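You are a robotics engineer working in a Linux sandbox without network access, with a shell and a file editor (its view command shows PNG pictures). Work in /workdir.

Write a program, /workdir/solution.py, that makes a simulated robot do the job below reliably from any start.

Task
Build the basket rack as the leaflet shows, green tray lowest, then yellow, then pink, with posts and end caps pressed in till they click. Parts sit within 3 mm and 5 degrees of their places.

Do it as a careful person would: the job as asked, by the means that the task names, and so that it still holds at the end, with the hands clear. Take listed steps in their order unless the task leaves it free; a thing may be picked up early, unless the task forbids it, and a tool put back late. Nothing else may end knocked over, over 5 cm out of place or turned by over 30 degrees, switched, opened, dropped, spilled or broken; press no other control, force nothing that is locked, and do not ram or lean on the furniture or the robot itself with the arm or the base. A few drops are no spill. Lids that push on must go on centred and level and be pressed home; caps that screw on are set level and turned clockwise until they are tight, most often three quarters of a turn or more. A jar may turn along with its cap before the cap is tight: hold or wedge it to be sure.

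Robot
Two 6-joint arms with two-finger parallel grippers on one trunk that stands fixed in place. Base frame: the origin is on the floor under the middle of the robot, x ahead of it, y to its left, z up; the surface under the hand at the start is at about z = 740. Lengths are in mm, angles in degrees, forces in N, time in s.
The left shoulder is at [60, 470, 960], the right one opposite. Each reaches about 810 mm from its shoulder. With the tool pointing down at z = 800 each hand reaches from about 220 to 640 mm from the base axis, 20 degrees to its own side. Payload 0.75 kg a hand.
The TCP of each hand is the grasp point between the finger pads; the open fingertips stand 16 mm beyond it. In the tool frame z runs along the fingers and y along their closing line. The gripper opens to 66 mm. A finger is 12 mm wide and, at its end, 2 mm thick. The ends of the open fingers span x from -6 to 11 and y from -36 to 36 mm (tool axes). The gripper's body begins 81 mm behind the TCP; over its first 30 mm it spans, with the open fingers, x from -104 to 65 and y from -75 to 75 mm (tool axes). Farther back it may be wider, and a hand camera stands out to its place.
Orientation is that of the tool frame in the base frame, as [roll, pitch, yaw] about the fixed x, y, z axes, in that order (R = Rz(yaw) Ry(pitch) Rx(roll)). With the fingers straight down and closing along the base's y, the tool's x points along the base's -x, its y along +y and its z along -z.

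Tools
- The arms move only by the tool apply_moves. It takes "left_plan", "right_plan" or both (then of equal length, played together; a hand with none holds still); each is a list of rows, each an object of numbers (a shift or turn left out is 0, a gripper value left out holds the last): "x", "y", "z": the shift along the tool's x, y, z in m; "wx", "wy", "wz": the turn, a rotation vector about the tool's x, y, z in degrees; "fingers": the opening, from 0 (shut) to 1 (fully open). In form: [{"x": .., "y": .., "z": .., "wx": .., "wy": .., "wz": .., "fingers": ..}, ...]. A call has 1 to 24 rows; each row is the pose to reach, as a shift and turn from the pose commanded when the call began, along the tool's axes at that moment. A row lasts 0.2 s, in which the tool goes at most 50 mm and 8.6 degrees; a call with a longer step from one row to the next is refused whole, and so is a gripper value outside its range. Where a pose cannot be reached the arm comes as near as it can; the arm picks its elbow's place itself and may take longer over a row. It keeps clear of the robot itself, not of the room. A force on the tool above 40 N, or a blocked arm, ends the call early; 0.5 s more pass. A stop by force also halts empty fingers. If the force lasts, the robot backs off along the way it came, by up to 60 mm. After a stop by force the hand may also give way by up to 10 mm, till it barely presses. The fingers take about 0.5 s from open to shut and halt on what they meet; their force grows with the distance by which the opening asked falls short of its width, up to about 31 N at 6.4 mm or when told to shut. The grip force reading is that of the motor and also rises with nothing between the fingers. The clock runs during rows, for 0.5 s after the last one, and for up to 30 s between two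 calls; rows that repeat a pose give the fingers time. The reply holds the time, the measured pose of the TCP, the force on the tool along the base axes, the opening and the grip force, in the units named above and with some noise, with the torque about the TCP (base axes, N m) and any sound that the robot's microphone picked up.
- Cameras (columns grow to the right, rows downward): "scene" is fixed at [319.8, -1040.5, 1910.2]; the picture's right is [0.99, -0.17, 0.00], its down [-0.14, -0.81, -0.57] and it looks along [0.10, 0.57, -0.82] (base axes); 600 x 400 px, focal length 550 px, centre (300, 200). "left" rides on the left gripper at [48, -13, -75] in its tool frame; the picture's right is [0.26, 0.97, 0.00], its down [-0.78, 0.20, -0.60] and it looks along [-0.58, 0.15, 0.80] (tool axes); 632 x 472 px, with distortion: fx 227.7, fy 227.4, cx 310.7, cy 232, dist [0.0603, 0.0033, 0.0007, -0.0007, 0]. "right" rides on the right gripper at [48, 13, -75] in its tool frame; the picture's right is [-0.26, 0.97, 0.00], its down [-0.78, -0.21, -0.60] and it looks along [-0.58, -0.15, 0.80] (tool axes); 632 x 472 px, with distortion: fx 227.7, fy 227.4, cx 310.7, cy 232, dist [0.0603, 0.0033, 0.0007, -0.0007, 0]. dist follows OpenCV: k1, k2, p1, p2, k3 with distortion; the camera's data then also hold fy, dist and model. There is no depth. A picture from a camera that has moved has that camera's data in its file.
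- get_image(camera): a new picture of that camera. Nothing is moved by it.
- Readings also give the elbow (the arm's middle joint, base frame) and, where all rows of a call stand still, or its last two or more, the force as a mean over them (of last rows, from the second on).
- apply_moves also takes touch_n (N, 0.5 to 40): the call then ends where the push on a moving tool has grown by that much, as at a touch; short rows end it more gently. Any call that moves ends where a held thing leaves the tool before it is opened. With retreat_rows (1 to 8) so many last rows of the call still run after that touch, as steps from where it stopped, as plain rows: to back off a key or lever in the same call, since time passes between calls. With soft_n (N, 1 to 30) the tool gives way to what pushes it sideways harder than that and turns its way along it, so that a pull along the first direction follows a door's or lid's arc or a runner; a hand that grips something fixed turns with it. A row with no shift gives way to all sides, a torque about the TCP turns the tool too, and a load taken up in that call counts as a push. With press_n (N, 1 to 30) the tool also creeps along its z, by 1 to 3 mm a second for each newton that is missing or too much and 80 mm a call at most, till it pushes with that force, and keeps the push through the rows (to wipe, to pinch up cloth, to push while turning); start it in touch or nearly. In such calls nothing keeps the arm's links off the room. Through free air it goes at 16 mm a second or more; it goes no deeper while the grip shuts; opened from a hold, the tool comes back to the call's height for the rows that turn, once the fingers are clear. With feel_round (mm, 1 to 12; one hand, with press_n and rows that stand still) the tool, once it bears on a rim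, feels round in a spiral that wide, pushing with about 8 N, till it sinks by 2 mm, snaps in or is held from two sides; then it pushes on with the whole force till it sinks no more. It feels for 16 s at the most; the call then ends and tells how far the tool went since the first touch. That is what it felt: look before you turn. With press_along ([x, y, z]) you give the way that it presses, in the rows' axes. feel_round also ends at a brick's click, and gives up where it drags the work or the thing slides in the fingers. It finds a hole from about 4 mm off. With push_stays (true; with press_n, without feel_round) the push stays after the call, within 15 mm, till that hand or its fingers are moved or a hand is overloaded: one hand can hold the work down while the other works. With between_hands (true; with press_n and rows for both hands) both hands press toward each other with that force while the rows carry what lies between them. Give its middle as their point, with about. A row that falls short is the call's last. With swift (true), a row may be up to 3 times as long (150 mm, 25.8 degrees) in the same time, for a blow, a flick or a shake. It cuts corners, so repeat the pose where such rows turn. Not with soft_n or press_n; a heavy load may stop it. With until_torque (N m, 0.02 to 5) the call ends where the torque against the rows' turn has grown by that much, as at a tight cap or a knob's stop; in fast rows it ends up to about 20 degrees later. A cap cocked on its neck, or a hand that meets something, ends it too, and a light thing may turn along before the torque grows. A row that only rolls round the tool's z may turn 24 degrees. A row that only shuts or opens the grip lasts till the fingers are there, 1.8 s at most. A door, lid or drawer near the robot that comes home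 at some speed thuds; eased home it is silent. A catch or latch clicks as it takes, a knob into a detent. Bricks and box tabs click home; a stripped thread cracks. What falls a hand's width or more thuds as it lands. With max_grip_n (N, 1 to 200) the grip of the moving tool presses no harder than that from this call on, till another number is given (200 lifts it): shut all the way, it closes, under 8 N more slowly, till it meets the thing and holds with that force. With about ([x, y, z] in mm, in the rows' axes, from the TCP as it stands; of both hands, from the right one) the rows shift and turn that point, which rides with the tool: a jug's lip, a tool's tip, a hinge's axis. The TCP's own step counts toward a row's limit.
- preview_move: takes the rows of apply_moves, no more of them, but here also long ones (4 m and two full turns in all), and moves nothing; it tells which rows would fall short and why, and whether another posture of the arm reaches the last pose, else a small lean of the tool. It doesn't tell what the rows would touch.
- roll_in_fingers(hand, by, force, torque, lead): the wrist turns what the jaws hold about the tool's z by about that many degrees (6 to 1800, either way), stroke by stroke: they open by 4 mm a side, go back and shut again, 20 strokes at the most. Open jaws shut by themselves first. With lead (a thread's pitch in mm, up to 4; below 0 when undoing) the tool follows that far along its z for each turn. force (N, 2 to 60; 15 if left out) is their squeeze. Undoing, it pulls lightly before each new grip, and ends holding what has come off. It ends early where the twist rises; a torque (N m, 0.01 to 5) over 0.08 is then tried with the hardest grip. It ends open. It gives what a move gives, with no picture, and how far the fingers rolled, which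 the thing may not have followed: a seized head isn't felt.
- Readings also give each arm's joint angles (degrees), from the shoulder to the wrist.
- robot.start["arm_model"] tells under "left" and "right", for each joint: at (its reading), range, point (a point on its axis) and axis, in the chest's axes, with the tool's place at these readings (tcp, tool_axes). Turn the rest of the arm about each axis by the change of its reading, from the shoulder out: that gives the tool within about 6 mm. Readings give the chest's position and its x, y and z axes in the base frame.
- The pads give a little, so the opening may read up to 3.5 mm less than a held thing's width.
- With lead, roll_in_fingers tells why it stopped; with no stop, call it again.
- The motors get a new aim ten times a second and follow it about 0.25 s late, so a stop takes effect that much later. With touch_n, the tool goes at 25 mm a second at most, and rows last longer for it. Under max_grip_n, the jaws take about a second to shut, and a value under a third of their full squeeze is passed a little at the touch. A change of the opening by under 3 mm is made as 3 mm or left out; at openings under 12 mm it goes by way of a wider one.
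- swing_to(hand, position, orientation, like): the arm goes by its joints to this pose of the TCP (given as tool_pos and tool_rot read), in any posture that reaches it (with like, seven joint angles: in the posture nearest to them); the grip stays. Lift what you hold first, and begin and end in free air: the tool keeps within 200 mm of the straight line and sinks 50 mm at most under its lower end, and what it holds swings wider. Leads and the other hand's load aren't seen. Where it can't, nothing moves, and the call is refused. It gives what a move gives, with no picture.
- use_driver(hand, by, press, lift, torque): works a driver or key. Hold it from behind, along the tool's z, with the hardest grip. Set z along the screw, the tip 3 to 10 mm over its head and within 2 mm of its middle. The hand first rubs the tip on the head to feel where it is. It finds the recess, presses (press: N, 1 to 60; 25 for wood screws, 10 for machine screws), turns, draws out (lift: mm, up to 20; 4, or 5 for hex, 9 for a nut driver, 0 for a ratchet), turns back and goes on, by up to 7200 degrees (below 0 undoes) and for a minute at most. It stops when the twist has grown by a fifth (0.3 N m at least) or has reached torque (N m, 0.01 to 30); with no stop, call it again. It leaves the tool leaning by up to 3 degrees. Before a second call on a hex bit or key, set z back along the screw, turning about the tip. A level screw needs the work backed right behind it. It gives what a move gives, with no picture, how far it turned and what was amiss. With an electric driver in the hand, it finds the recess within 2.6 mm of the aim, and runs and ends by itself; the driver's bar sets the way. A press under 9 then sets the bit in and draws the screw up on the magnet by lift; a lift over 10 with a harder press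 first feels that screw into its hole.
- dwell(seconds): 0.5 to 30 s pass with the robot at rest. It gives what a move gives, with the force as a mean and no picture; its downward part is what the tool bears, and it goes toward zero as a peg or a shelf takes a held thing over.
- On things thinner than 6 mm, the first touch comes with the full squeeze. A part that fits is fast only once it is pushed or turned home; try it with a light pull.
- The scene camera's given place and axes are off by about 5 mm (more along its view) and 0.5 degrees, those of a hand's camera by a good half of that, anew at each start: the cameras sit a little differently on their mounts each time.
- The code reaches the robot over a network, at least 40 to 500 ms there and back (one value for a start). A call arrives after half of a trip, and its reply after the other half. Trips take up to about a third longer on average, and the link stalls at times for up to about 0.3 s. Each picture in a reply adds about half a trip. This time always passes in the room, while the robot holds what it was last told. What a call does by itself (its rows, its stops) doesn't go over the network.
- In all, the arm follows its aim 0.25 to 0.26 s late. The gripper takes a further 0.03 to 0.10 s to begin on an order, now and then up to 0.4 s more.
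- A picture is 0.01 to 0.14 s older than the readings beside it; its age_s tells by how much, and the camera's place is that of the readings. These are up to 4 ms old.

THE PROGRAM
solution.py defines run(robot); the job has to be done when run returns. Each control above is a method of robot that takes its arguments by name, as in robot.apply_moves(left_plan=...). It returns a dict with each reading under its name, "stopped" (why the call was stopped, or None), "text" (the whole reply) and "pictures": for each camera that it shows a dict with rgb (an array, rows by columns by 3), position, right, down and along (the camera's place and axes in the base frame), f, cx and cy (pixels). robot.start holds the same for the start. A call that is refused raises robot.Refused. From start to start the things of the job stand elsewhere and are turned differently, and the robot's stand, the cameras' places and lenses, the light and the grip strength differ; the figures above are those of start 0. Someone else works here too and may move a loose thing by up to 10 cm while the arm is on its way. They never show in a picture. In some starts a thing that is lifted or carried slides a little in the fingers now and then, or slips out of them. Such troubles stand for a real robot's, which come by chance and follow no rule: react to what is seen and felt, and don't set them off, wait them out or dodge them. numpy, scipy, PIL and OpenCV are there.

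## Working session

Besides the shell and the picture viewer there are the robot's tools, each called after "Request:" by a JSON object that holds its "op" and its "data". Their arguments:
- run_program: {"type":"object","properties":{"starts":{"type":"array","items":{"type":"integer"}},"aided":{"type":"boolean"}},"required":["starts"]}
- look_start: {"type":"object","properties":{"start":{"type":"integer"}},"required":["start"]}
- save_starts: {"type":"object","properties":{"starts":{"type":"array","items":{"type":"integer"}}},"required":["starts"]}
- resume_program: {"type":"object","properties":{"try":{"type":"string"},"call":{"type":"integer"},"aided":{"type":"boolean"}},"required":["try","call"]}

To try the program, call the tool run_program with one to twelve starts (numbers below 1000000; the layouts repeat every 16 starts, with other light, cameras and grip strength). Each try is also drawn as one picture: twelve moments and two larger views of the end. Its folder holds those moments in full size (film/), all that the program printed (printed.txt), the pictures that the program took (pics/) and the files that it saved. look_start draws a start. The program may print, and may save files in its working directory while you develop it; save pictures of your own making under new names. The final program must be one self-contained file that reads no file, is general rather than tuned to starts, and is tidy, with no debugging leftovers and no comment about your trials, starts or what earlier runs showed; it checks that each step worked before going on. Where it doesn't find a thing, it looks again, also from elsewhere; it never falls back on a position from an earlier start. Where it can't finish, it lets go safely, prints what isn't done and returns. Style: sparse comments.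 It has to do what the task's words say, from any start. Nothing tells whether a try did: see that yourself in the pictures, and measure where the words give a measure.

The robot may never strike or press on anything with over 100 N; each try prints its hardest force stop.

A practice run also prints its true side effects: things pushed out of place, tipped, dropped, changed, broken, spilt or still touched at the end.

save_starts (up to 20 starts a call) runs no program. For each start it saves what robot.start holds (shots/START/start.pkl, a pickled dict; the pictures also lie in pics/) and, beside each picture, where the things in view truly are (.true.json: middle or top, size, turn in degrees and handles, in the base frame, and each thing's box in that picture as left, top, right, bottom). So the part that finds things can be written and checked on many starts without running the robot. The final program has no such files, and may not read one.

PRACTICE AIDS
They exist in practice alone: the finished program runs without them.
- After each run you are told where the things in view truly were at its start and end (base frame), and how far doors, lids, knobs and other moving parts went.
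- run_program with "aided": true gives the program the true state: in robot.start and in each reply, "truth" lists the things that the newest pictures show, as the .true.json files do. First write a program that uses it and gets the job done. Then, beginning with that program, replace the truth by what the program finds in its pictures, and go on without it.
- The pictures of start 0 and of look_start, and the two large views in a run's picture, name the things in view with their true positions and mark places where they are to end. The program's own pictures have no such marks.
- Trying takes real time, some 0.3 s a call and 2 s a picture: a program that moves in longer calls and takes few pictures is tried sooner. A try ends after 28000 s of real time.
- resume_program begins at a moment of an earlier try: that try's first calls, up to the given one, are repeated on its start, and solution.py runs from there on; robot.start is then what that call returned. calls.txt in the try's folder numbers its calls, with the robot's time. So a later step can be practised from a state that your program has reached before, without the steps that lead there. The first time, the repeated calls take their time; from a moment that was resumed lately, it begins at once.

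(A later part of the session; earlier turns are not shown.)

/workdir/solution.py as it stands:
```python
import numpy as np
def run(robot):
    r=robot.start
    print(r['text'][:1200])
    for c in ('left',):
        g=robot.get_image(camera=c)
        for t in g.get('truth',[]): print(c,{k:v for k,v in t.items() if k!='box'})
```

Request:
{"op": "resume_program", "data": {"try": "039_start48", "call": 171, "aided": true}}

```text
start 48: the program ran to its end; ended at 270 s after 1 calls; force stops 0; side effects: rk post is still touched; picture: runs/040_start48/film.png
truly, at the start (base frame, mm): basket tray middle [572.0, -160.0, 762.0], turned -90.0 degrees; basket tray middle [585.0, 183.0, 762.0], turned -81.0 degrees; basket tray middle [572.0, -475.0, 762.0], turned -90.0 degrees; rack post middle [361.0, 140.0, 751.0], turned -162.0 degrees; rack post middle [412.0, 18.0, 786.0], turned -90.0 degrees; rack post middle [412.0, -37.0, 786.0], turned -90.0 degrees; rack post middle [457.0, -97.0, 751.0], turned 66.0 degrees; rack post middle [433.0, -170.0, 751.0], turned -63.0 degrees; rack post middle [412.0, -282.0, 786.0], turned -90.0 degrees; rack post middle [412.0, -337.0, 786.0], turned -90.0 degrees; rack post middle [406.0, -545.0, 751.0], turned -138.0 degrees; end cap middle [406.0, 231.0, 750.0], turned -120.0 degrees; end cap middle [446.0, 160.0, 750.0], turned 107.0 degrees; end cap middle [393.0, -447.0, 750.0], turned -100.0 degrees; end cap middle [342.0, -630.0, 750.0], turned 91.0 degrees
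truly, at the end (base frame, mm): basket tray middle [560.0, -41.0, 762.0], turned -90.0 degrees; basket tray middle [584.0, 267.0, 762.0], turned -90.0 degrees; basket tray middle [572.0, -475.0, 762.0], turned -90.0 degrees; rack post middle [361.0, 140.0, 751.0], turned -162.0 degrees; rack post middle [634.0, 85.0, 820.0], turned -139.0 degrees; rack post middle [489.0, 86.0, 825.0], turned -89.0 degrees; rack post middle [634.0, -167.0, 820.0], turned -123.0 degrees; rack post middle [433.0, -170.0, 751.0], turned -63.0 degrees; rack post middle [412.0, -282.0, 786.0], turned -90.0 degrees; rack post middle [412.0, -337.0, 786.0], turned -90.0 degrees; rack post middle [406.0, -545.0, 751.0], turned -138.0 degrees; end cap middle [446.0, 160.0, 750.0], turned 107.0 degrees; end cap middle [393.0, -447.0, 750.0], turned -100.0 degrees; end cap middle [342.0, -630.0, 750.0], turned 91.0 degrees
.01, 0.01, 0.01]
right_gripper_width: 31.7
right_grasp_force: 0.1
right_joint angles: [-10.9, -22.3, 0.0, 114.9, -0.2, 87.5, -10.6]
right_elbow: [2.0, -458.9, 1260.0]
left joints allow a turn about the tool's z of: [250.0, -90.0]
chest position: [-0.1, -0.0, 960.0]
chest axes: [[1.0, 0.0, 0.0001], [0.0, 1.0, 0.0], [-0.0001, 0.0, 1.0]]
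left {'name': 'basket tray', 'centre': [560.0, -41.0, 762.0], 'size': [279.0, 175.0, 44.0], 'yaw': -90.0, 'tilt': 0, 'foot_top_z': [740.0, 784.0]}
left {'name': 'basket tray', 'centre': [584.0, 267.0, 762.0], 'size': [279.0, 175.0, 44.0], 'yaw': -90.0, 'tilt': 0, 'foot_top_z': [740.0, 784.0]}
left {'name': 'basket tray', 'centre': [572.0, -475.0, 762.0], 'size': [279.0, 175.0, 44.0], 'yaw': -90.0, 'tilt': 0, 'foot_top_z': [740.0, 784.0]}
left {'name': 'rack post', 'centre': [361.0, 140.0, 751.0], 'size': [21.0, 21.0, 85.0], 'yaw': -162.0, 'tilt': 90, 'foot_top_z': [740.0, 761.0]}
left {'name': 'rack post', 'centre': [634.0, 85.0, 820.0], 'size': [21.0, 21.0, 85.0], 'yaw': -139.0, 'tilt': 0, 'foot_top_z': [777.0, 862.0]}
left {'name': 'rack post', 'centre': [489.0, 86.0, 825.0], 'size': [21.0, 21.0, 85.0], 'yaw': -89.0, 'tilt': 7, 'foot_top_z': [782.0, 869.0]}
left {'name': 'rack post', 'centre': [634.0, -167.0, 820.0], 'size': [21.0, 21.0, 85.0], 'yaw': -123.0, 'tilt': 0, 'foot_top_z': [777.0, 862.0]}
left {'name': 'rack post', 'centre': [433.0, -170.0, 751.0], 'size': [21.0, 21.0, 85.0], 'yaw': -63.0, 'tilt': 90, 'foot_top_z': [740.0, 761.0]}
left {'name': 'rack post', 'centre': [412.0, -282.0, 786.0], 'size': [21.0, 21.0, 85.0], 'yaw': -90.0, 'tilt': 0, 'foot_top_z': [744.0, 829.0]}
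left {'name': 'rack post', 'centre': [412.0, -337.0, 786.0], 'size': [21.0, 21.0, 85.0], 'yaw': -90.0, 'tilt': 0, 'foot_top_z': [744.0, 829.0]}
left {'name': 'rack post', 'centre': [406.0, -545.0, 751.0], 'size': [21.0, 21.0, 85.0], 'yaw': -138.0, 'tilt': 90, 'foot_top_z': [740.0, 761.0]}
left {'name': 'end cap', 'centre': [406.0, 231.0, 750.0], 'size': [22.0, 22.0, 21.0], 'yaw': -120.0, 'tilt': 0, 'foot_top_z': [740.0, 761.0]}
left {'name': 'end cap', 'centre': [446.0, 160.0, 750.0], 'size': [22.0, 22.0, 21.0], 'yaw': 107.0, 'tilt': 0, 'foot_top_z': [740.0, 761.0]}
left {'name': 'end cap', 'centre': [393.0, -447.0, 750.0], 'size': [22.0, 22.0, 21.0], 'yaw': -100.0, 'tilt': 0, 'foot_top_z': [740.0, 761.0]}
left {'name': 'end cap', 'centre': [342.0, -630.0, 750.0], 'size': [22.0, 22.0, 21.0], 'yaw': 91.0, 'tilt': 0, 'foot_top_z': [740.0, 761.0]}
```

Request:
{"op": "resume_program", "data": {"try": "039_start48", "call": 176, "aided": true}}

```text
start 48: the program ran to its end; ended at 275 s after 1 calls; force stops 0; side effects: rk post is still touched; picture: runs/041_start48/film.png
truly, at the start (base frame, mm): basket tray middle [572.0, -160.0, 762.0], turned -90.0 degrees; basket tray middle [585.0, 183.0, 762.0], turned -81.0 degrees; basket tray middle [572.0, -475.0, 762.0], turned -90.0 degrees; rack post middle [361.0, 140.0, 751.0], turned -162.0 degrees; rack post middle [412.0, 18.0, 786.0], turned -90.0 degrees; rack post middle [412.0, -37.0, 786.0], turned -90.0 degrees; rack post middle [457.0, -97.0, 751.0], turned 66.0 degrees; rack post middle [433.0, -170.0, 751.0], turned -63.0 degrees; rack post middle [412.0, -282.0, 786.0], turned -90.0 degrees; rack post middle [412.0, -337.0, 786.0], turned -90.0 degrees; rack post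 middle [406.0, -545.0, 751.0], turned -138.0 degrees; end cap middle [406.0, 231.0, 750.0], turned -120.0 degrees; end cap middle [446.0, 160.0, 750.0], turned 107.0 degrees; end cap middle [393.0, -447.0, 750.0], turned -100.0 degrees; end cap middle [342.0, -630.0, 750.0], turned 91.0 degrees
truly, at the end (base frame, mm): basket tray middle [548.0, -33.0, 762.0], turned -87.0 degrees; basket tray middle [584.0, 267.0, 762.0], turned -90.0 degrees; basket tray middle [572.0, -475.0, 762.0], turned -90.0 degrees; rack post middle [361.0, 140.0, 751.0], turned -162.0 degrees; rack post middle [615.0, 98.0, 820.0], turned -136.0 degrees; rack post middle [484.0, 90.0, 820.0], turned -82.0 degrees; rack post middle [629.0, -154.0, 820.0], turned -120.0 degrees; rack post middle [433.0, -170.0, 751.0], turned -63.0 degrees; rack post middle [412.0, -282.0, 786.0], turned -90.0 degrees; rack post middle [412.0, -337.0, 786.0], turned -90.0 degrees; rack post middle [406.0, -545.0, 751.0], turned -138.0 degrees; end cap middle [446.0, 160.0, 750.0], turned 107.0 degrees; end cap middle [393.0, -447.0, 750.0], turned -100.0 degrees; end cap middle [342.0, -630.0, 750.0], turned 91.0 degrees
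 293.2, 1158.0]
right_tool_pos: [295.9, -516.1, 1046.4]
right_tool_rot: [-179.8, -0.1, 179.7]
right_force: [0.3, -1.2, 0.3]
right_torque: [-0.01, 0.01, 0.01]
right_gripper_width: 31.7
right_grasp_force: 0.1
right_joint angles: [-10.9, -22.3, 0.0, 114.9, -0.3, 87.5, -10.6]
right_elbow: [2.0, -458.9, 1260.0]
left joints allow a turn about the tool's z of: [250.0, -90.0]
chest position: [-0.1, -0.0, 960.0]
chest axes: [[1.0, 0.0, 0.0001], [0.0, 1.0, 0.0], [-0.0001, 0.0, 1.0]]
left {'name': 'basket tray', 'centre': [548.0, -33.0, 762.0], 'size': [279.0, 175.0, 44.0], 'yaw': -87.0, 'tilt': 0, 'foot_top_z': [740.0, 784.0]}
left {'name': 'basket tray', 'centre': [584.0, 267.0, 762.0], 'size': [279.0, 175.0, 44.0], 'yaw': -90.0, 'tilt': 0, 'foot_top_z': [740.0, 784.0]}
left {'name': 'basket tray', 'centre': [572.0, -475.0, 762.0], 'size': [279.0, 175.0, 44.0], 'yaw': -90.0, 'tilt': 0, 'foot_top_z': [740.0, 784.0]}
left {'name': 'rack post', 'centre': [361.0, 140.0, 751.0], 'size': [21.0, 21.0, 85.0], 'yaw': -162.0, 'tilt': 90, 'foot_top_z': [740.0, 761.0]}
left {'name': 'rack post', 'centre': [615.0, 98.0, 820.0], 'size': [21.0, 21.0, 85.0], 'yaw': -136.0, 'tilt': 0, 'foot_top_z': [777.0, 862.0]}
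left {'name': 'rack post', 'centre': [484.0, 90.0, 820.0], 'size': [21.0, 21.0, 85.0], 'yaw': -82.0, 'tilt': 27, 'foot_top_z': [777.0, 863.0]}
left {'name': 'rack post', 'centre': [629.0, -154.0, 820.0], 'size': [21.0, 21.0, 85.0], 'yaw': -120.0, 'tilt': 0, 'foot_top_z': [777.0, 862.0]}
left {'name': 'rack post', 'centre': [433.0, -170.0, 751.0], 'size': [21.0, 21.0, 85.0], 'yaw': -63.0, 'tilt': 90, 'foot_top_z': [740.0, 761.0]}
left {'name': 'rack post', 'centre': [412.0, -282.0, 786.0], 'size': [21.0, 21.0, 85.0], 'yaw': -90.0, 'tilt': 0, 'foot_top_z': [744.0, 829.0]}
left {'name': 'rack post', 'centre': [412.0, -337.0, 786.0], 'size': [21.0, 21.0, 85.0], 'yaw': -90.0, 'tilt': 0, 'foot_top_z': [744.0, 829.0]}
left {'name': 'rack post', 'centre': [406.0, -545.0, 751.0], 'size': [21.0, 21.0, 85.0], 'yaw': -138.0, 'tilt': 90, 'foot_top_z': [740.0, 761.0]}
left {'name': 'end cap', 'centre': [446.0, 160.0, 750.0], 'size': [22.0, 22.0, 21.0], 'yaw': 107.0, 'tilt': 0, 'foot_top_z': [740.0, 761.0]}
left {'name': 'end cap', 'centre': [393.0, -447.0, 750.0], 'size': [22.0, 22.0, 21.0], 'yaw': -100.0, 'tilt': 0, 'foot_top_z': [740.0, 761.0]}
left {'name': 'end cap', 'centre': [342.0, -630.0, 750.0], 'size': [22.0, 22.0, 21.0], 'yaw': 91.0, 'tilt': 0, 'foot_top_z': [740.0, 761.0]}
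```

```bash
cd /workdir && cp dev/final_038.py solution.py && for f in $(grep -l stands runs/*/notes.txt); do echo $f $(grep -c stands $f) $(grep -c ' press ' $f); done; ls runs/*/notes.txt | wc -l; grep -h ' press ' runs/02[4-9]*/notes.txt runs/03[0-37]*/notes.txt | awk '{print $3}' | sort -n | uniq -c; grep -h -A3 -B3 stands runs/02[4-9]*/notes.txt runs/036*/notes.txt runs/037*/notes.txt | cut -c1-130 | head -50
```

```text
runs/023_start5/notes.txt 1 5
runs/024_start5/notes.txt 1 13
runs/025_start4/notes.txt 3 7
runs/025_start6/notes.txt 6 16
runs/031_start17/notes.txt 9 17
runs/031_start18/notes.txt 12 23
runs/031_start20/notes.txt 8 16
runs/032_start19/notes.txt 1 8
runs/032_start22/notes.txt 2 8
58
      6 4
     51 8
    157 12
    129 16
     51 20
      2 24
      7 28
      1 32
110/33 ring [0.3 0.1 0.] 0.82 29
114/33 in [-0.8 -0.3 2.9] [0.9 -0.1 -2.8] [-0.2 -0.4 2.]
115/33 press 4 [-0.4 1.5 -5.3] [0.9 -2. 6.8]
119/34 stands [-0.7 1.4 -5.2] [-2.3 -0.2] 0.85
126/34 touch [0.3 0.2 -5.9] [1.4 -0.9 2.5]
128/34 TEXT heard: snap
129/34 press 12 [-0.9 -0.2 -1.4] [1.9 -0.4 15.9]
--
373/96 ring [0.4 0.8 0.2] 0.97 32
376/96 in [0.4 0. 4.2] [-0.7 0.8 -5.] [1.5 -0.4 1.8]
383/96 press 28 [0.5 0.4 -1.] [2.2 4.4 34.]
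387/97 stands [-1.4 0.2 -7.3] [-0.5 -1.4] 0.88
394/97 touch [0.8 1.3 9.1] [0.4 -1.4 8.5]
401/97 TEXT stopped in row 2 (right hand): the force on the tool passed its limit at 42 N (the readings are from after the
407/98 stands [-1.7 0.3 -7.2] [-0.6 -1.4] 0.91
413/98 touch [0.9 0.6 4.] [0.8 0.5 6.]
420/98 TEXT stopped in row 2 (right hand): the force on the tool passed its limit at 40 N (the readings are from after the
426/99 stands [-1.8 0.6 -7.3] [0.2 1.6] 0.9
433/99 touch [1.6 0.7 3.9] [0.4 -0.4 5.7]
440/99 TEXT stopped in row 2 (right hand): the force on the tool passed its limit at 40 N (the readings are from after the
446/99 END seated 7 top 1 faults 2 t 826.5 cpu 205
--
452/118 ring [-0.4 0.2 -0.1] 0.94 17
454/118 in [-0.2 1.1 4.7] [0.5 2.7 -2.8] [0.1 -0.1 1.6]
461/118 press 28 [-0.5 1.2 -2.6] [-2.3 -5.7 31.3]
465/119 stands [-0.5 1.7 -6.4] [0.6 0.4] 0.91
470/119 touch [0.6 2.1 7.7] [0.1 0.7 7.7]
477/119 TEXT stopped in row 2 (right hand): the force on the tool passed its limit at 42 N (the readings are from after the
483/120 stands [-0.3 1.2 -6.4] [0.5 0.4] 0.93
490/120 touch [0.1 1.7 7.6] [-1.9 -2.8 9.]
497/120 TEXT stopped in row 2 (right hand): the force on the tool passed its limit at 42 N (the readings are from after the
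503/121 stands [-0.3 1.3 -6.3] [0.6 0.4] 0.89
508/121 touch [0.5 0.8 2.7] [-2.5 -5.3 7.3]
516/121 press 32 [-12.3 8.3 -4.3] [-2.1 -2.1 28.5]
516/121 TEXT heard: thud
--
661/154 ring [-1.3 -0.2 -0.1] 0.95 39
664/154 in [-0.4 0.1 5.5] [0. 0.3 -6.6] [0.9 -0.4 2.5]
665/154 press 4 [-0.7 0.9 -8.4] [-0.3 0.5 0.7]
669/155 stands [0.2 0. -5.2] [1.2 0.1] 0.86
673/155 touch [-0.6 -0. -1.6] [-0.3 -0.7 1.8]
674/155 press 4 [0.2 0.6 -9.1] [-0.7 1. -0.1]
679/156 stands [0.2 0.2 -5.5] [0.6 0.6] 0.87
683/156 touch [0.1 -0.1 -1.3] [0.2 -0.3 1.7]
684/156 press 4 [-0.7 1.3 -9.4] [0.2 0. 1.4]
689/157 stands [0.2 0.1 -5.5] [1. -0.4] 0.84
696/157 touch [0.4 0.2 -1.6] [0. 0.4 1.1]
697/157 press 4 [-0.7 0. -8.2] [0.2 1. 1.1]
701/157 == fetch right cap [339. -334.5 750.5] [0. 0. 1.] {'lean': 45, 'flip': 0, 'along': 8.75, 'deep': 6, 'w': 34, 'aside': 0} 1
```

```bash
cd /workdir && cat dev/rev.py dev/dbg.py; sed -n 1,125p dev/plan.py
```

```text
'# Posts and caps, from their outlines'
'# A shape is one or two convex profiles of (height, radius). Its origin is the middle of its spigot\'s end.'
SPIGOT=7.25; STUB=[(0,0),(0,7),(1.7,8.2),(SPIGOT,8.2),(SPIGOT,0)]
POST=[[(SPIGOT,0),(SPIGOT,10.45),(85.1,10.45),(85.1,0)],STUB]
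CAP=[[(SPIGOT,0),(SPIGOT,11),(15,11),(18,9.5),(20.2,6),(21,0)],STUB]
RING=[[(0,0),(0,8.85),(.02,8.85),(.02,0)]]
TINT=np.array([[.58,.58,.58],[1.4,-1.4,0],[.8,.8,-1.6]],np.float32)
def contour(profile,o,a,eye,step=1.5):
    """Points on the silhouette of a convex body of revolution, with their outward normals."""
    height=(eye-o)@a; e1=eye-o-height*a; rho=max(np.linalg.norm(e1),1e-6); e1=e1/rho; e2=np.cross(a,e1)
    P=np.array(profile,float); D=np.diff(P,axis=0); rows=[]
    phi=np.arccos(np.clip((D[:,0]*P[:-1,1]-D[:,1]*(P[:-1,0]-height))/(np.maximum(D[:,0],1e-9)*rho),-1,1))
    for k in range(len(D)):
        if 0<phi[k]<np.pi:
            n=int(np.ceil(np.hypot(*D[k])/step)); rows+=[(*(P[k]+(i+.5)/n*D[k]),phi[k],*D[k],0) for i in range(n)]
        if k+1<len(D):
            arc=phi[k+1]-phi[k]; n=int(np.ceil(abs(arc)*P[k+1,1]/step*1.5))
            rows+=[(*P[k+1],phi[k]+arc*(i+.5)/n,0,0,1) for i in range(n)]
    z,r,turn,dz,dr,rim=np.vstack([rows,np.array(rows)*[1,1,-1,1,1,1]]).T[...,None]; out=np.cos(turn)*e1+np.sin(turn)*e2
    X=o+z*a+r*out; m=np.cross(X-eye,dz*a+dr*out+rim*np.cross(a,out)); m/=np.linalg.norm(m,axis=1)[:,None]
    return X,m*np.sign(((X-X.mean(0))*m).sum(1))[:,None]
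def outline(shape,o,a,eye):
    C=[contour(profile,o,a,eye) for profile in shape]
    if len(C)==1: return C[0]
    keep=[((C[i][0]-eye)@C[1-i][1].T).max(1)>.25 for i in (0,1)]
    return [np.vstack([c[i][k] for c,k in zip(C,keep)]) for i in (0,1)]
def edges(v,pc,Rc,X,m,reach):
    """For each outline point: its pixel, the pixels to the nearest edge along its normal, that edge's weight, and pixels per mm."""
    if not hasattr(v,'tint'): v.tint=cv2.GaussianBlur(v.rgb.astype(np.float32),(0,0),.5)@TINT.T
    u=v.pix((X-pc)@Rc); n=v.pix((X+.1*m-pc)@Rc)-u; scale=np.linalg.norm(n,axis=1)*10+1e-9; n/=scale[:,None]/10
    t=np.arange(-reach-1,reach+1.01,.5); strip=0
    for beside in (-1,0,1):
        at=((u+beside*n[:,::-1]*[1,-1])[:,None]+t[:,None]*n[:,None]).astype(np.float32)
        strip=strip+cv2.remap(v.tint,at[...,0],at[...,1],cv2.INTER_CUBIC,borderMode=cv2.BORDER_REPLICATE)/3
    g=np.linalg.norm(strip[:,2:]-strip[:,:-2],axis=2); t=t[1:-1]; mid=g[:,1:-1]
    score=np.where((mid>=g[:,:-2])&(mid>g[:,2:]),np.minimum(mid,40)**.7,0)*np.exp(-.5*(t[1:-1]/(.8*reach))**2)
    j=score.argmax(1)+1; before,top,after=(g[np.arange(len(j)),j+e] for e in (-1,0,1))
    d=t[j]+.25*np.clip((before-after)/np.minimum(before-2*top+after,-1e-6),-1,1)
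    return u,d,ramp(top,3,15)*(score.max(1)>0)*((X-pc)@Rc[:,2]>15),scale
def fit_round(shape,o,a,cams,sig,tilt,pivot=0,reach=(8,5,3,2,2),floor=-np.inf,bias=.1):
    """Fits a shape's outline above floor to the edges in the pictures; sig and tilt tell how well its pose is known. good is the share of the outline that matches, ends the same for its two ends."""
    c0=o+pivot*a; a0=a; B=np.array(basis(a0)); x=np.zeros(6); prior=np.diag(1/np.r_[sig,np.radians([tilt,tilt]),bias]**2)
    for span in reach:
        c=c0+x[:3]; rows=[]
        for v,pc,Rc in cams:
            X,m=outline(shape,c-pivot*a,a,pc); u,d,w,scale=edges(v,pc,Rc,X,m,span); u=np.round(u).astype(int).clip(0,v.size-1)
            seen=(v.open[u[:,1],u[:,0]]>0)&(X[:,2]>floor)&((u>3)&(u<v.size-4)).all(1)
            rows.append(np.c_[np.c_[m,np.cross(X-c,m)@B.T]*scale[:,None],np.ones(len(d)),d-x[5],w,abs(m@a)][seen])
        rows=np.vstack(rows); J=rows[:,:6]; miss,weight,endwise=rows[:,6:].T; dx=np.zeros(6)
        for width in np.geomspace(span/2,max(.35,span/8),5):
            w=weight/(1+((miss-J@dx)/width)**2)**2; dx=np.linalg.solve(J.T@(J*w[:,None])+prior,J.T@(w*miss)-prior@x)
        x+=dx; a=Rotation.from_rotvec(x[3:5]@B).apply(a0)
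    hit=weight*(np.abs(miss-J@dx)<.8); ends=hit[endwise>.35]
    return dict(o=c0+x[:3]-pivot*a,a=a,good=hit.sum()/(len(hit)+1),ends=ends.sum()/(len(ends)+1),n=len(hit))

import pickle,time,traceback
LOG=[]; BOT=[None]; STATES=[]; NF=[0]; VERB=0; MAXF=10; CALLS=[]; VIEWS=[]; MOVES=[]; JOB=[None]
def note(*a):
    np.set_printoptions(precision=1,suppress=True,linewidth=250)
    l=' '.join(str(x) for x in a); l=' '.join(l.split()).replace('[ ','[').replace(' ]',']')
    LOG.append(f"{len(CALLS)}/{len(VIEWS)} {l}")
    if VERB or l.startswith(('FAULT','END')): _print(LOG[-1][:120])
Arm.force=property(lambda s:np.array(s.b.last[s.h+'_force']))
Part.__repr__=lambda s:f'{s.kind}{s.c.round().astype(int)}{s.a.round(2).tolist()}:{s.good:.2f}'
def describe(m):
    if m[0]=='take_tray': note('== tray',m[1],m[2].h,'drag'*m[3].drag,m[3].pivot,m[4][0])
    elif m[0] in ('nudge','shove'): note('== nudge',m[1].h,m[2],m[3][2],m[3][3]-m[3][2],m[4][:,2])
    else: note('==',m[0],m[1].h,m[2].kind,m[2].c,m[2].a,{k:m[3][k] for k in ('lean','flip','along','deep','w','aside')},m[4] if m[0]=='fetch' else m[4].h)
def state(s):
    P=lambda p:p and (p.kind,p.o,p.a)
    return dict(calls=len(CALLS),trays=dict(s.trays),loose=[P(p) for p in s.loose],held=P(s.held),seated=set(s.seated),top=s.top,holders=s.holders,leaflet=s.leaflet,edges=s.edges,site=s.site,
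                busy=s.busy.h,parked=[a.h for a in s.parked],arms={a.h:(a.x,a.wood,a.qc) for a in s.arms},bias={a.h:a.bias for a in s.arms},focus=s.focus)
class Done(BaseException): pass
def restore(s,d):
    for k in ('trays','seated','top','holders','leaflet','edges','site','focus'): setattr(s,k,d[k])
    s.loose=[Part(*p) for p in d['loose']]; s.held=d['held'] and Part(*d['held']); s.busy=s.bot.arm[d['busy']]; s.parked={s.bot.arm[h] for h in d['parked']}
    for a in s.arms: a.x,a.wood,a.qc=d['arms'][a.h]; a.bias=d.get('bias',{}).get(a.h,a.bias)
def wrap(cls,name):
    def deco(f):
        old=getattr(cls,name); setattr(cls,name,lambda s,*a,**k:f(old,s,*a,**k))
    return deco
_print=print
def print(text,*a,**k):
    if a or k or not JOB[0]: return _print(text,*a,**k)
    if not text.startswith('Trouble'): return note('END',text)
    note('FAULT',text[9:]); NF[0]+=1; t=traceback.format_exc()
    if 'ValueError' in t: note('FAULT',t[-300:]); LOG.append(t)
    if NF[0]>=MAXF: raise Done()
cv2.setNumThreads(1)
def pack(v): return v if isinstance(v,dict) else {k:(cv2.imencode('.png',x)[1] if k=='rgb' else x) for k,x in v.__dict__.items() if k not in ('tint','kinds','open')}
@wrap(Job,'step')
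def _(old,s): STATES.append(state(s)); open('notes.txt','w').write('\n'.join(LOG)+'\n'); return old(s)
@wrap(Job,'next_move')
def _(old,s):
    m=old(s); m and JOB[0] and describe(m); return m
@wrap(Bot,'call')
def _(old,s,name,**kw):
    r=old(s,name,**kw)
    for l in r['text'].split('\n') if 'left_tool_pos' in r else []:
        if not l.startswith(('left','right','chest','time_s','stops so')): note('  TEXT',l[:110])
    CALLS.append((name,kw,{k:v for k,v in r.items() if k!='pictures'})); return r
@wrap(Arm,'look')
def _(old,s):
    v=old(s); VIEWS.append(v)
    if len(VIEWS)>20: VIEWS[:-1]=[pack(t) for t in VIEWS[:-1]]
    return v
@wrap(Arm,'follow')
def _(old,s,Q,fingers=None,free=True):
    p0=s.pose()[0]; q0=s.q; c0=s.qc.copy(); b=s.bias.copy(); old(s,Q,fingers,free)
    MOVES.append(dict(h=s.h,call=len(CALLS),free=free,bias=b,p0=p0,p=fkx(s.h,Q[-1],s.x)[0],p1=s.pose()[0],q0=q0,c0=c0,q1=s.q,c1=s.qc.copy(),qt=Q[-1]))
DROP=0; DROPT=0; DICE=np.random.default_rng(int(time.time())); PLAN={}
@wrap(Arm,'send')
def _(old,s,qs,fingers=None):
    j=JOB[0]; thing=j and (j.held or (j.carried and not j.carried[1].drag and j.carried[1]))
    if thing and j.busy is s and s.width>3:
        if id(thing) not in PLAN: PLAN[id(thing)]=[thing,s.b.last['time_s']+DICE.uniform(2,12 if j.held else 7) if DICE.random()<(DROP if j.held else DROPT) else 1e9]
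        if s.b.last['time_s']+len(qs)*.2>PLAN[id(thing)][1]:
            PLAN[id(thing)][1]=1e9; k=int(DICE.integers(len(qs)))+1; old(s,qs[:k]); old(s,qs[k-1:k]*2,.6 if j.held else 1); j.held=None; j.focus=s.pose()[0]; j.carried and j.bot.last.__setitem__(s.h+'_gripper_width',0)
            note('== DROP',s.pose()[0]); raise Fault('test drop')
    return old(s,qs,fingers)
@wrap(Job,'build')
def _(old,s):
    JOB[0]=s
    try: old(s)
    except Done: pass
_run=run
def run(robot):
    try: _run(robot)
    finally:
        job=JOB[0]; note('END faults',NF[0],'cpu',round(time.process_time())); open('notes.txt','w').write('\n'.join(LOG)+'\n')
        pickle.dump(STATES+[state(job)],open('states.pkl','wb')); pickle.dump(MOVES,open('moves.pkl','wb')); pickle.dump((CALLS,[pack(v) for v in VIEWS],{a.h:a.x for a in job.arms}),open('log.pkl','wb'))
'# Room, grips and paths'
def block(lo,hi,step):
    G=np.stack(np.meshgrid(*[np.linspace(a,b,int((b-a)/step)+2) for a,b in zip(lo,hi)]),-1).reshape(-1,len(lo))
    return G[((G==lo)|(G==hi)).any(1)]
def finger_points():
    Z=[17.5,14,10,6,2,-3,-9,-16,-24,-33,-44,-55]; at=[-55,-40,-20,0,17.5]; P=[]
    for z in Z:
        x0,x1,t=(np.interp(z,at,f) for f in ([-28,-22,-14,-6.5,-1.5],[27,23,17,11,7.5],[26,23,18,10,2]))
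        P+=[[x,y,z] for x in np.linspace(x0,x1,3 if z<8 else 2) for y in (0,t)]
    return np.array(P)
JAW=finger_points(); TIPS=np.array([[-1.5,0,17.5],[7.5,0,17.5]])
def tube(r,zs,n=10): return np.array([[r*np.cos(t),r*np.sin(t),z] for z in zs for t in np.arange(n)*2*np.pi/n])
BODY={h:np.vstack([block([-27,-75,-100],[20,75,-73],18),block([-20,-50,-73],[20,50,-58],20),block([30,0,-98],[66,26,-72],16)*[1,s,1],
                   block([-110,-21,-135],[-45,21,-83],20),tube(38,range(-120,-250,-20))]) for h,s in (('right',1),('left',-1))}
def jaws(w): J=JAW+[0,w/2,0]; return np.vstack([J,J*[1,-1,1]])
TRAY=[([0,0,4.5],[122,72,4.5])]+[b for s in (-1,1) for b in (([0,80*s,13],[90,8,13]),([131*s,0,22],[9,88,22]),([114*s,76,22],[26,12,22]),([114*s,-76,22],[26,12,22]))]
TRAY_SKIN=np.array([[u,v,z] for z in (0,22,44) for u in np.linspace(-140,140,21) for v in np.linspace(-88,88,13) if z==0 or abs(u)==140 or abs(v)==88])
TRAY_SKIN[(np.abs(TRAY_SKIN[:,:2])==[140,88]).all(1),:2]*=[.97,.955]
SOCKETS=np.array([[u,v,44] for u in (-126.2,126.2) for v in (-73.9,73.9)]); TIER=110.3; FEET=SOCKETS*[1,1,0]
def slab(p,R,c,half,give=0): return p+R@c,R,half,False,give
def rod(c,a,r,long): return c,frame(a),[r,1e3,long/2],True,0
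def solid_of(part): return rod(part.c,part.a,10.5 if part.kind=='post' else 11,part.long)
def skin_of(kind,o,a): return o+tube(10.5,np.linspace(0,85,8) if kind=='post' else (0,10,20),6)@frame(a).T
class Room:
    """Boxes and cylinders that the hand has to keep clear of."""
    def __init__(s,solids): s.c,s.R,s.half,s.round,s.give=[np.array(t) for t in zip(*solids)]; s.size=np.abs(s.R*np.where(s.half>500,s.half[:,:1],s.half)[:,None]).sum(2)
    def gap(s,P,most=20):
        k=((s.c+s.size+most>P.min(0))&(s.c-s.size-most<P.max(0))).all(1)
        if not k.any(): return most
        q=np.abs((P-s.c[k,None])@s.R[k]); r=s.round[k]; q[r,:,0]=np.hypot(q[r,:,0],q[r,:,1]); q-=s.half[k,None]
        d=np.sqrt((np.maximum(q,0)**2).sum(2))+np.minimum(q.max(2),0)
        return min(most,(d.min(1)+s.give[k]).min())
    def hand(s,h,p,R,w,load=None,fingers=True):
        """Least clearance of the hand and its load; the body needs 5 mm more than the fingers."""
        B=BODY[h]@R.T+p; g=min(s.gap(B,25),B[:,2].min()-TABLE)-5
        if fingers and g>-5: g=min(g,s.gap(jaws(w)@R.T+p))
        if load is not None and g>-5: g=min(g,s.gap(load@R.T+p))
        return g
    def posture(s,arm,q,w,load=None):
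        """Least clearance of the whole arm, and the height of its lowest point."""
        p,R=fkx(arm.h,q,arm.x); low=(jaws(w) if load is None else np.vstack([jaws(w),load]))@R[2]
        return np.array([min(s.hand(arm.h,p,R,w,load),s.gap(forearm(arm.h,q),55)-35),low.min()+p[2]])
def forearm(h,q):
    return SH[h]+(Ry(q[1]+A1)[:,2]*L1+np.arange(0,L2+1,30)[:,None]*Ry(q[1]+q[2])[:,2])@Rz(q[0]).T
def arm_solids(arm,q):
    p,R=fkx(arm.h,q,arm.x); F=forearm(arm.h,q)
    return [rod(p-R[:,2]*20,R[:,2],56,76),rod(p-R[:,2]*130,R[:,2],80,145),slab(p,R,[-20,0,-105],[90,25,35]),rod(F.mean(0),unit(F[-1]-F[0]),45,360)]
def raised(arm,q,dz):
    p,R=fkx(arm.h,q,arm.x)
    for pull in (0,.3,.6,1):
        t=arm.solve(p+UP*dz-Rz(q[0])[:,0]*dz*pull,R)
        if t is not None and np.abs(t-q).max()<60: return t
def route(arm,room,start,goal,w,load=None):
    """Joint path that keeps clear and high, save where it leaves the start and nears the goal."""
    ends=[(fk(arm.h,q)[0],room.posture(arm,q,w,load)-[1.5,4]) for q in (start,goal)]; known={}
    def clear(a,b):
        key=a.tobytes()+b.tobytes()
        if key not in known:
            n=int(max(np.abs(b-a)*[1,1,.8,.4,.4,.4])/2)+1
            known[key]=all((room.posture(arm,q,w,load)>=np.min([[16,TABLE+100]]+[g+.2*np.linalg.norm(fk(arm.h,q)[0]-p) for p,g in ends],0)).all()
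                           for q in (a+(b-a)*i/n for i in range(1,n+1)))
        return known[key]
    ups=[[[]]+[[t] for t in (raised(arm,q,dz) for dz in (50,110,190)) if t is not None] for q in (start,goal)]
    drawn=[np.array([q[0],-25,85,0,100,q[5]]) for q in (start,goal)]; dice=np.random.default_rng(0)
    for _ in range(4):
        ways=[[start]+a+mid+b+[goal] for a in ups[0] for b in ups[1] for mid in ([],[np.mean(drawn,0)],drawn)]
        for way in sorted(ways,key=lambda way:np.linalg.norm(np.diff(way,axis=0)*[1,1,1,.4,.4,.2],axis=1).sum()):
            if all(clear(a,b) for a,b in zip(way,way[1:])): return way[1:]
        for up,q in zip(ups,(start,goal)):
            aside=(q+dice.normal(0,1,6)*[10,10,12,15,15,15]-[0,12,0,0,0,0] for _ in range(60))
            up+=[[t] for t in aside if within(t,6) and t[2]<155 and t[4]>11 and (clear(q,t) if q is start else clear(t,q))][:3]
def squeeze(gap): return np.inf if gap<-1.5 else .05*max(0,8-gap)**2
def hold_R(a,r,lean,flip):
    """Tool axes for a round part that is gripped from the side opposite r; lean 0 is from its top."""
    c,s=np.cos(np.radians(lean)),np.sin(np.radians(lean)); z=r*s-a*c; x=(a*s+r*c)*(1 if flip else -1)
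    return np.array([x,[z[1]*x[2]-z[2]*x[1],z[2]*x[0]-z[0]*x[2],z[0]*x[1]-z[1]*x[0]],z]).T
def grip_pose(part,g):
    a=UP if part.kind=='cap' and not g['rise'] else part.a
    r=unit(g['r']-a*(g['r']@a)); R=hold_R(a,r,g['lean'],g['flip']); at=part.c+(g['along']-part.long/2)*a
    if part.kind=='cap': p=at+r*(1 if g['rise'] else g['deep'])-R@TIPS[(TIPS@R.T@a).argmin()]
    elif abs(part.a[2])>.7 and part.kind=='post': p=at-R@[3,0,3]
    else:
        p=at-R@[3,0,8]; p=p+r*(g['deep']-((p+TIPS@R.T-at)@r).max())
    return p+R[:,1]*g.get('aside',0),R
def grip_styles(part):
    """Ways to hold a part, each with the variants that clutter may call for."""
    up,down=part.a[2]>.7,part.a[2]<-.7; ways=[]
    if part.kind=='cap': ways=[(abs(lean-45)/20+4*(not up and not down),lean,8.75 if up else 5,1 if up else 2) for lean in (25,35,45,55,62)]
    elif up: ways=[(abs(lean-45)/20,lean,68 if lean<50 else 60,0) for lean in (25,35,45,55,62)]
    elif down: ways=[(0,130,17,0),(0,140,17,0)]
    for (cost,lean,along,deep),flip,az in product(ways,(0,1),range(0,360,15)):
        yield cost+2*flip,dict(r=Rz(az)[:,0],lean=lean,flip=flip,along=along,deep=deep,rise=False),[(0,34,0),(.5,27,0)]
    if up or down: return
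    for lean in (50,60,68,90,112,128):
        for flip in (0,1):
            for side,deep in ((0,8.5),(0,5.5),(10,6.5),(-10,6.5),(18,4.7),(-18,4.7)):
                for along in ((58,44,70,30) if part.kind=='post' else (8.75,)):
                    cost=2*flip+abs(lean-57)/25+(8.5-deep)*.3+abs(side)/25+abs(along-58)/15*(part.kind=='post')
                    yield cost,dict(r=rv(side*part.a)@-UP,lean=lean,flip=flip,along=along,deep=deep,rise=True),[(0,34,0),(.4,26,0),(1,26,3),(1,26,-3)]
def way_in(g,p,R):
    """Where the hand looks from, and where it starts its last approach."""
    back=-unit(g['r']) if g['rise'] else -R[:,2]
    return p+back*38+UP*(25 if g['rise'] else 35)-unit(R[:,2]*[1,1,0]+1e-9)*15,p+back*38
def try_grip(arm,room,part,g,variants):
    p,R=grip_pose(part,g); look,pre=way_in(g,p,R); Q=[arm.solve(t,R) for t in (p,pre,look,p+UP*45)]
    if any(q is None for q in Q) or np.ptp(Q,axis=0).max()>45: return None
    best=None
    for extra,w,aside in variants:
        if best and extra>=best[0]: break
        t=p+R[:,1]*aside
        if g['rise'] and (jaws(w)@R[2]).min()+t[2]<part.c[2]-9.6: continue
        gap=room.hand(arm.h,t,R,w)
        for s in (t+(pre-p)*.3,pre,look):
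            if gap>-1.5: gap=min(gap,room.hand(arm.h,s,R,w))
        cost=extra+squeeze(gap)
        if cost<(best[0] if best else np.inf): best=cost,dict(g,w=w,aside=aside,gap=gap,q=Q[2])
    return best and (best[0]+max(map(strain,Q[:2]))+arm.regret(p,R),best[1])
def held_as(part,g):
    """The part's pose in the tool frame. A cap on its side that is taken like a ball may turn any way in the fingers."""
    p,R=grip_pose(part,dict(g,aside=0)); vague=not g['rise'] and abs(part.a[2])<=.7; a=UP if vague else part.a
    return Part(part.kind,R.T@(part.c-a*part.long/2-p),R.T@a,vague=vague)
def turns(held,a):
    """Tool axes that point a held part along an axis, all the way round it."""
    R=frame(a)@frame(held.a).T
    return [rv(a*t)@R for t in range(0,360,10)]
```

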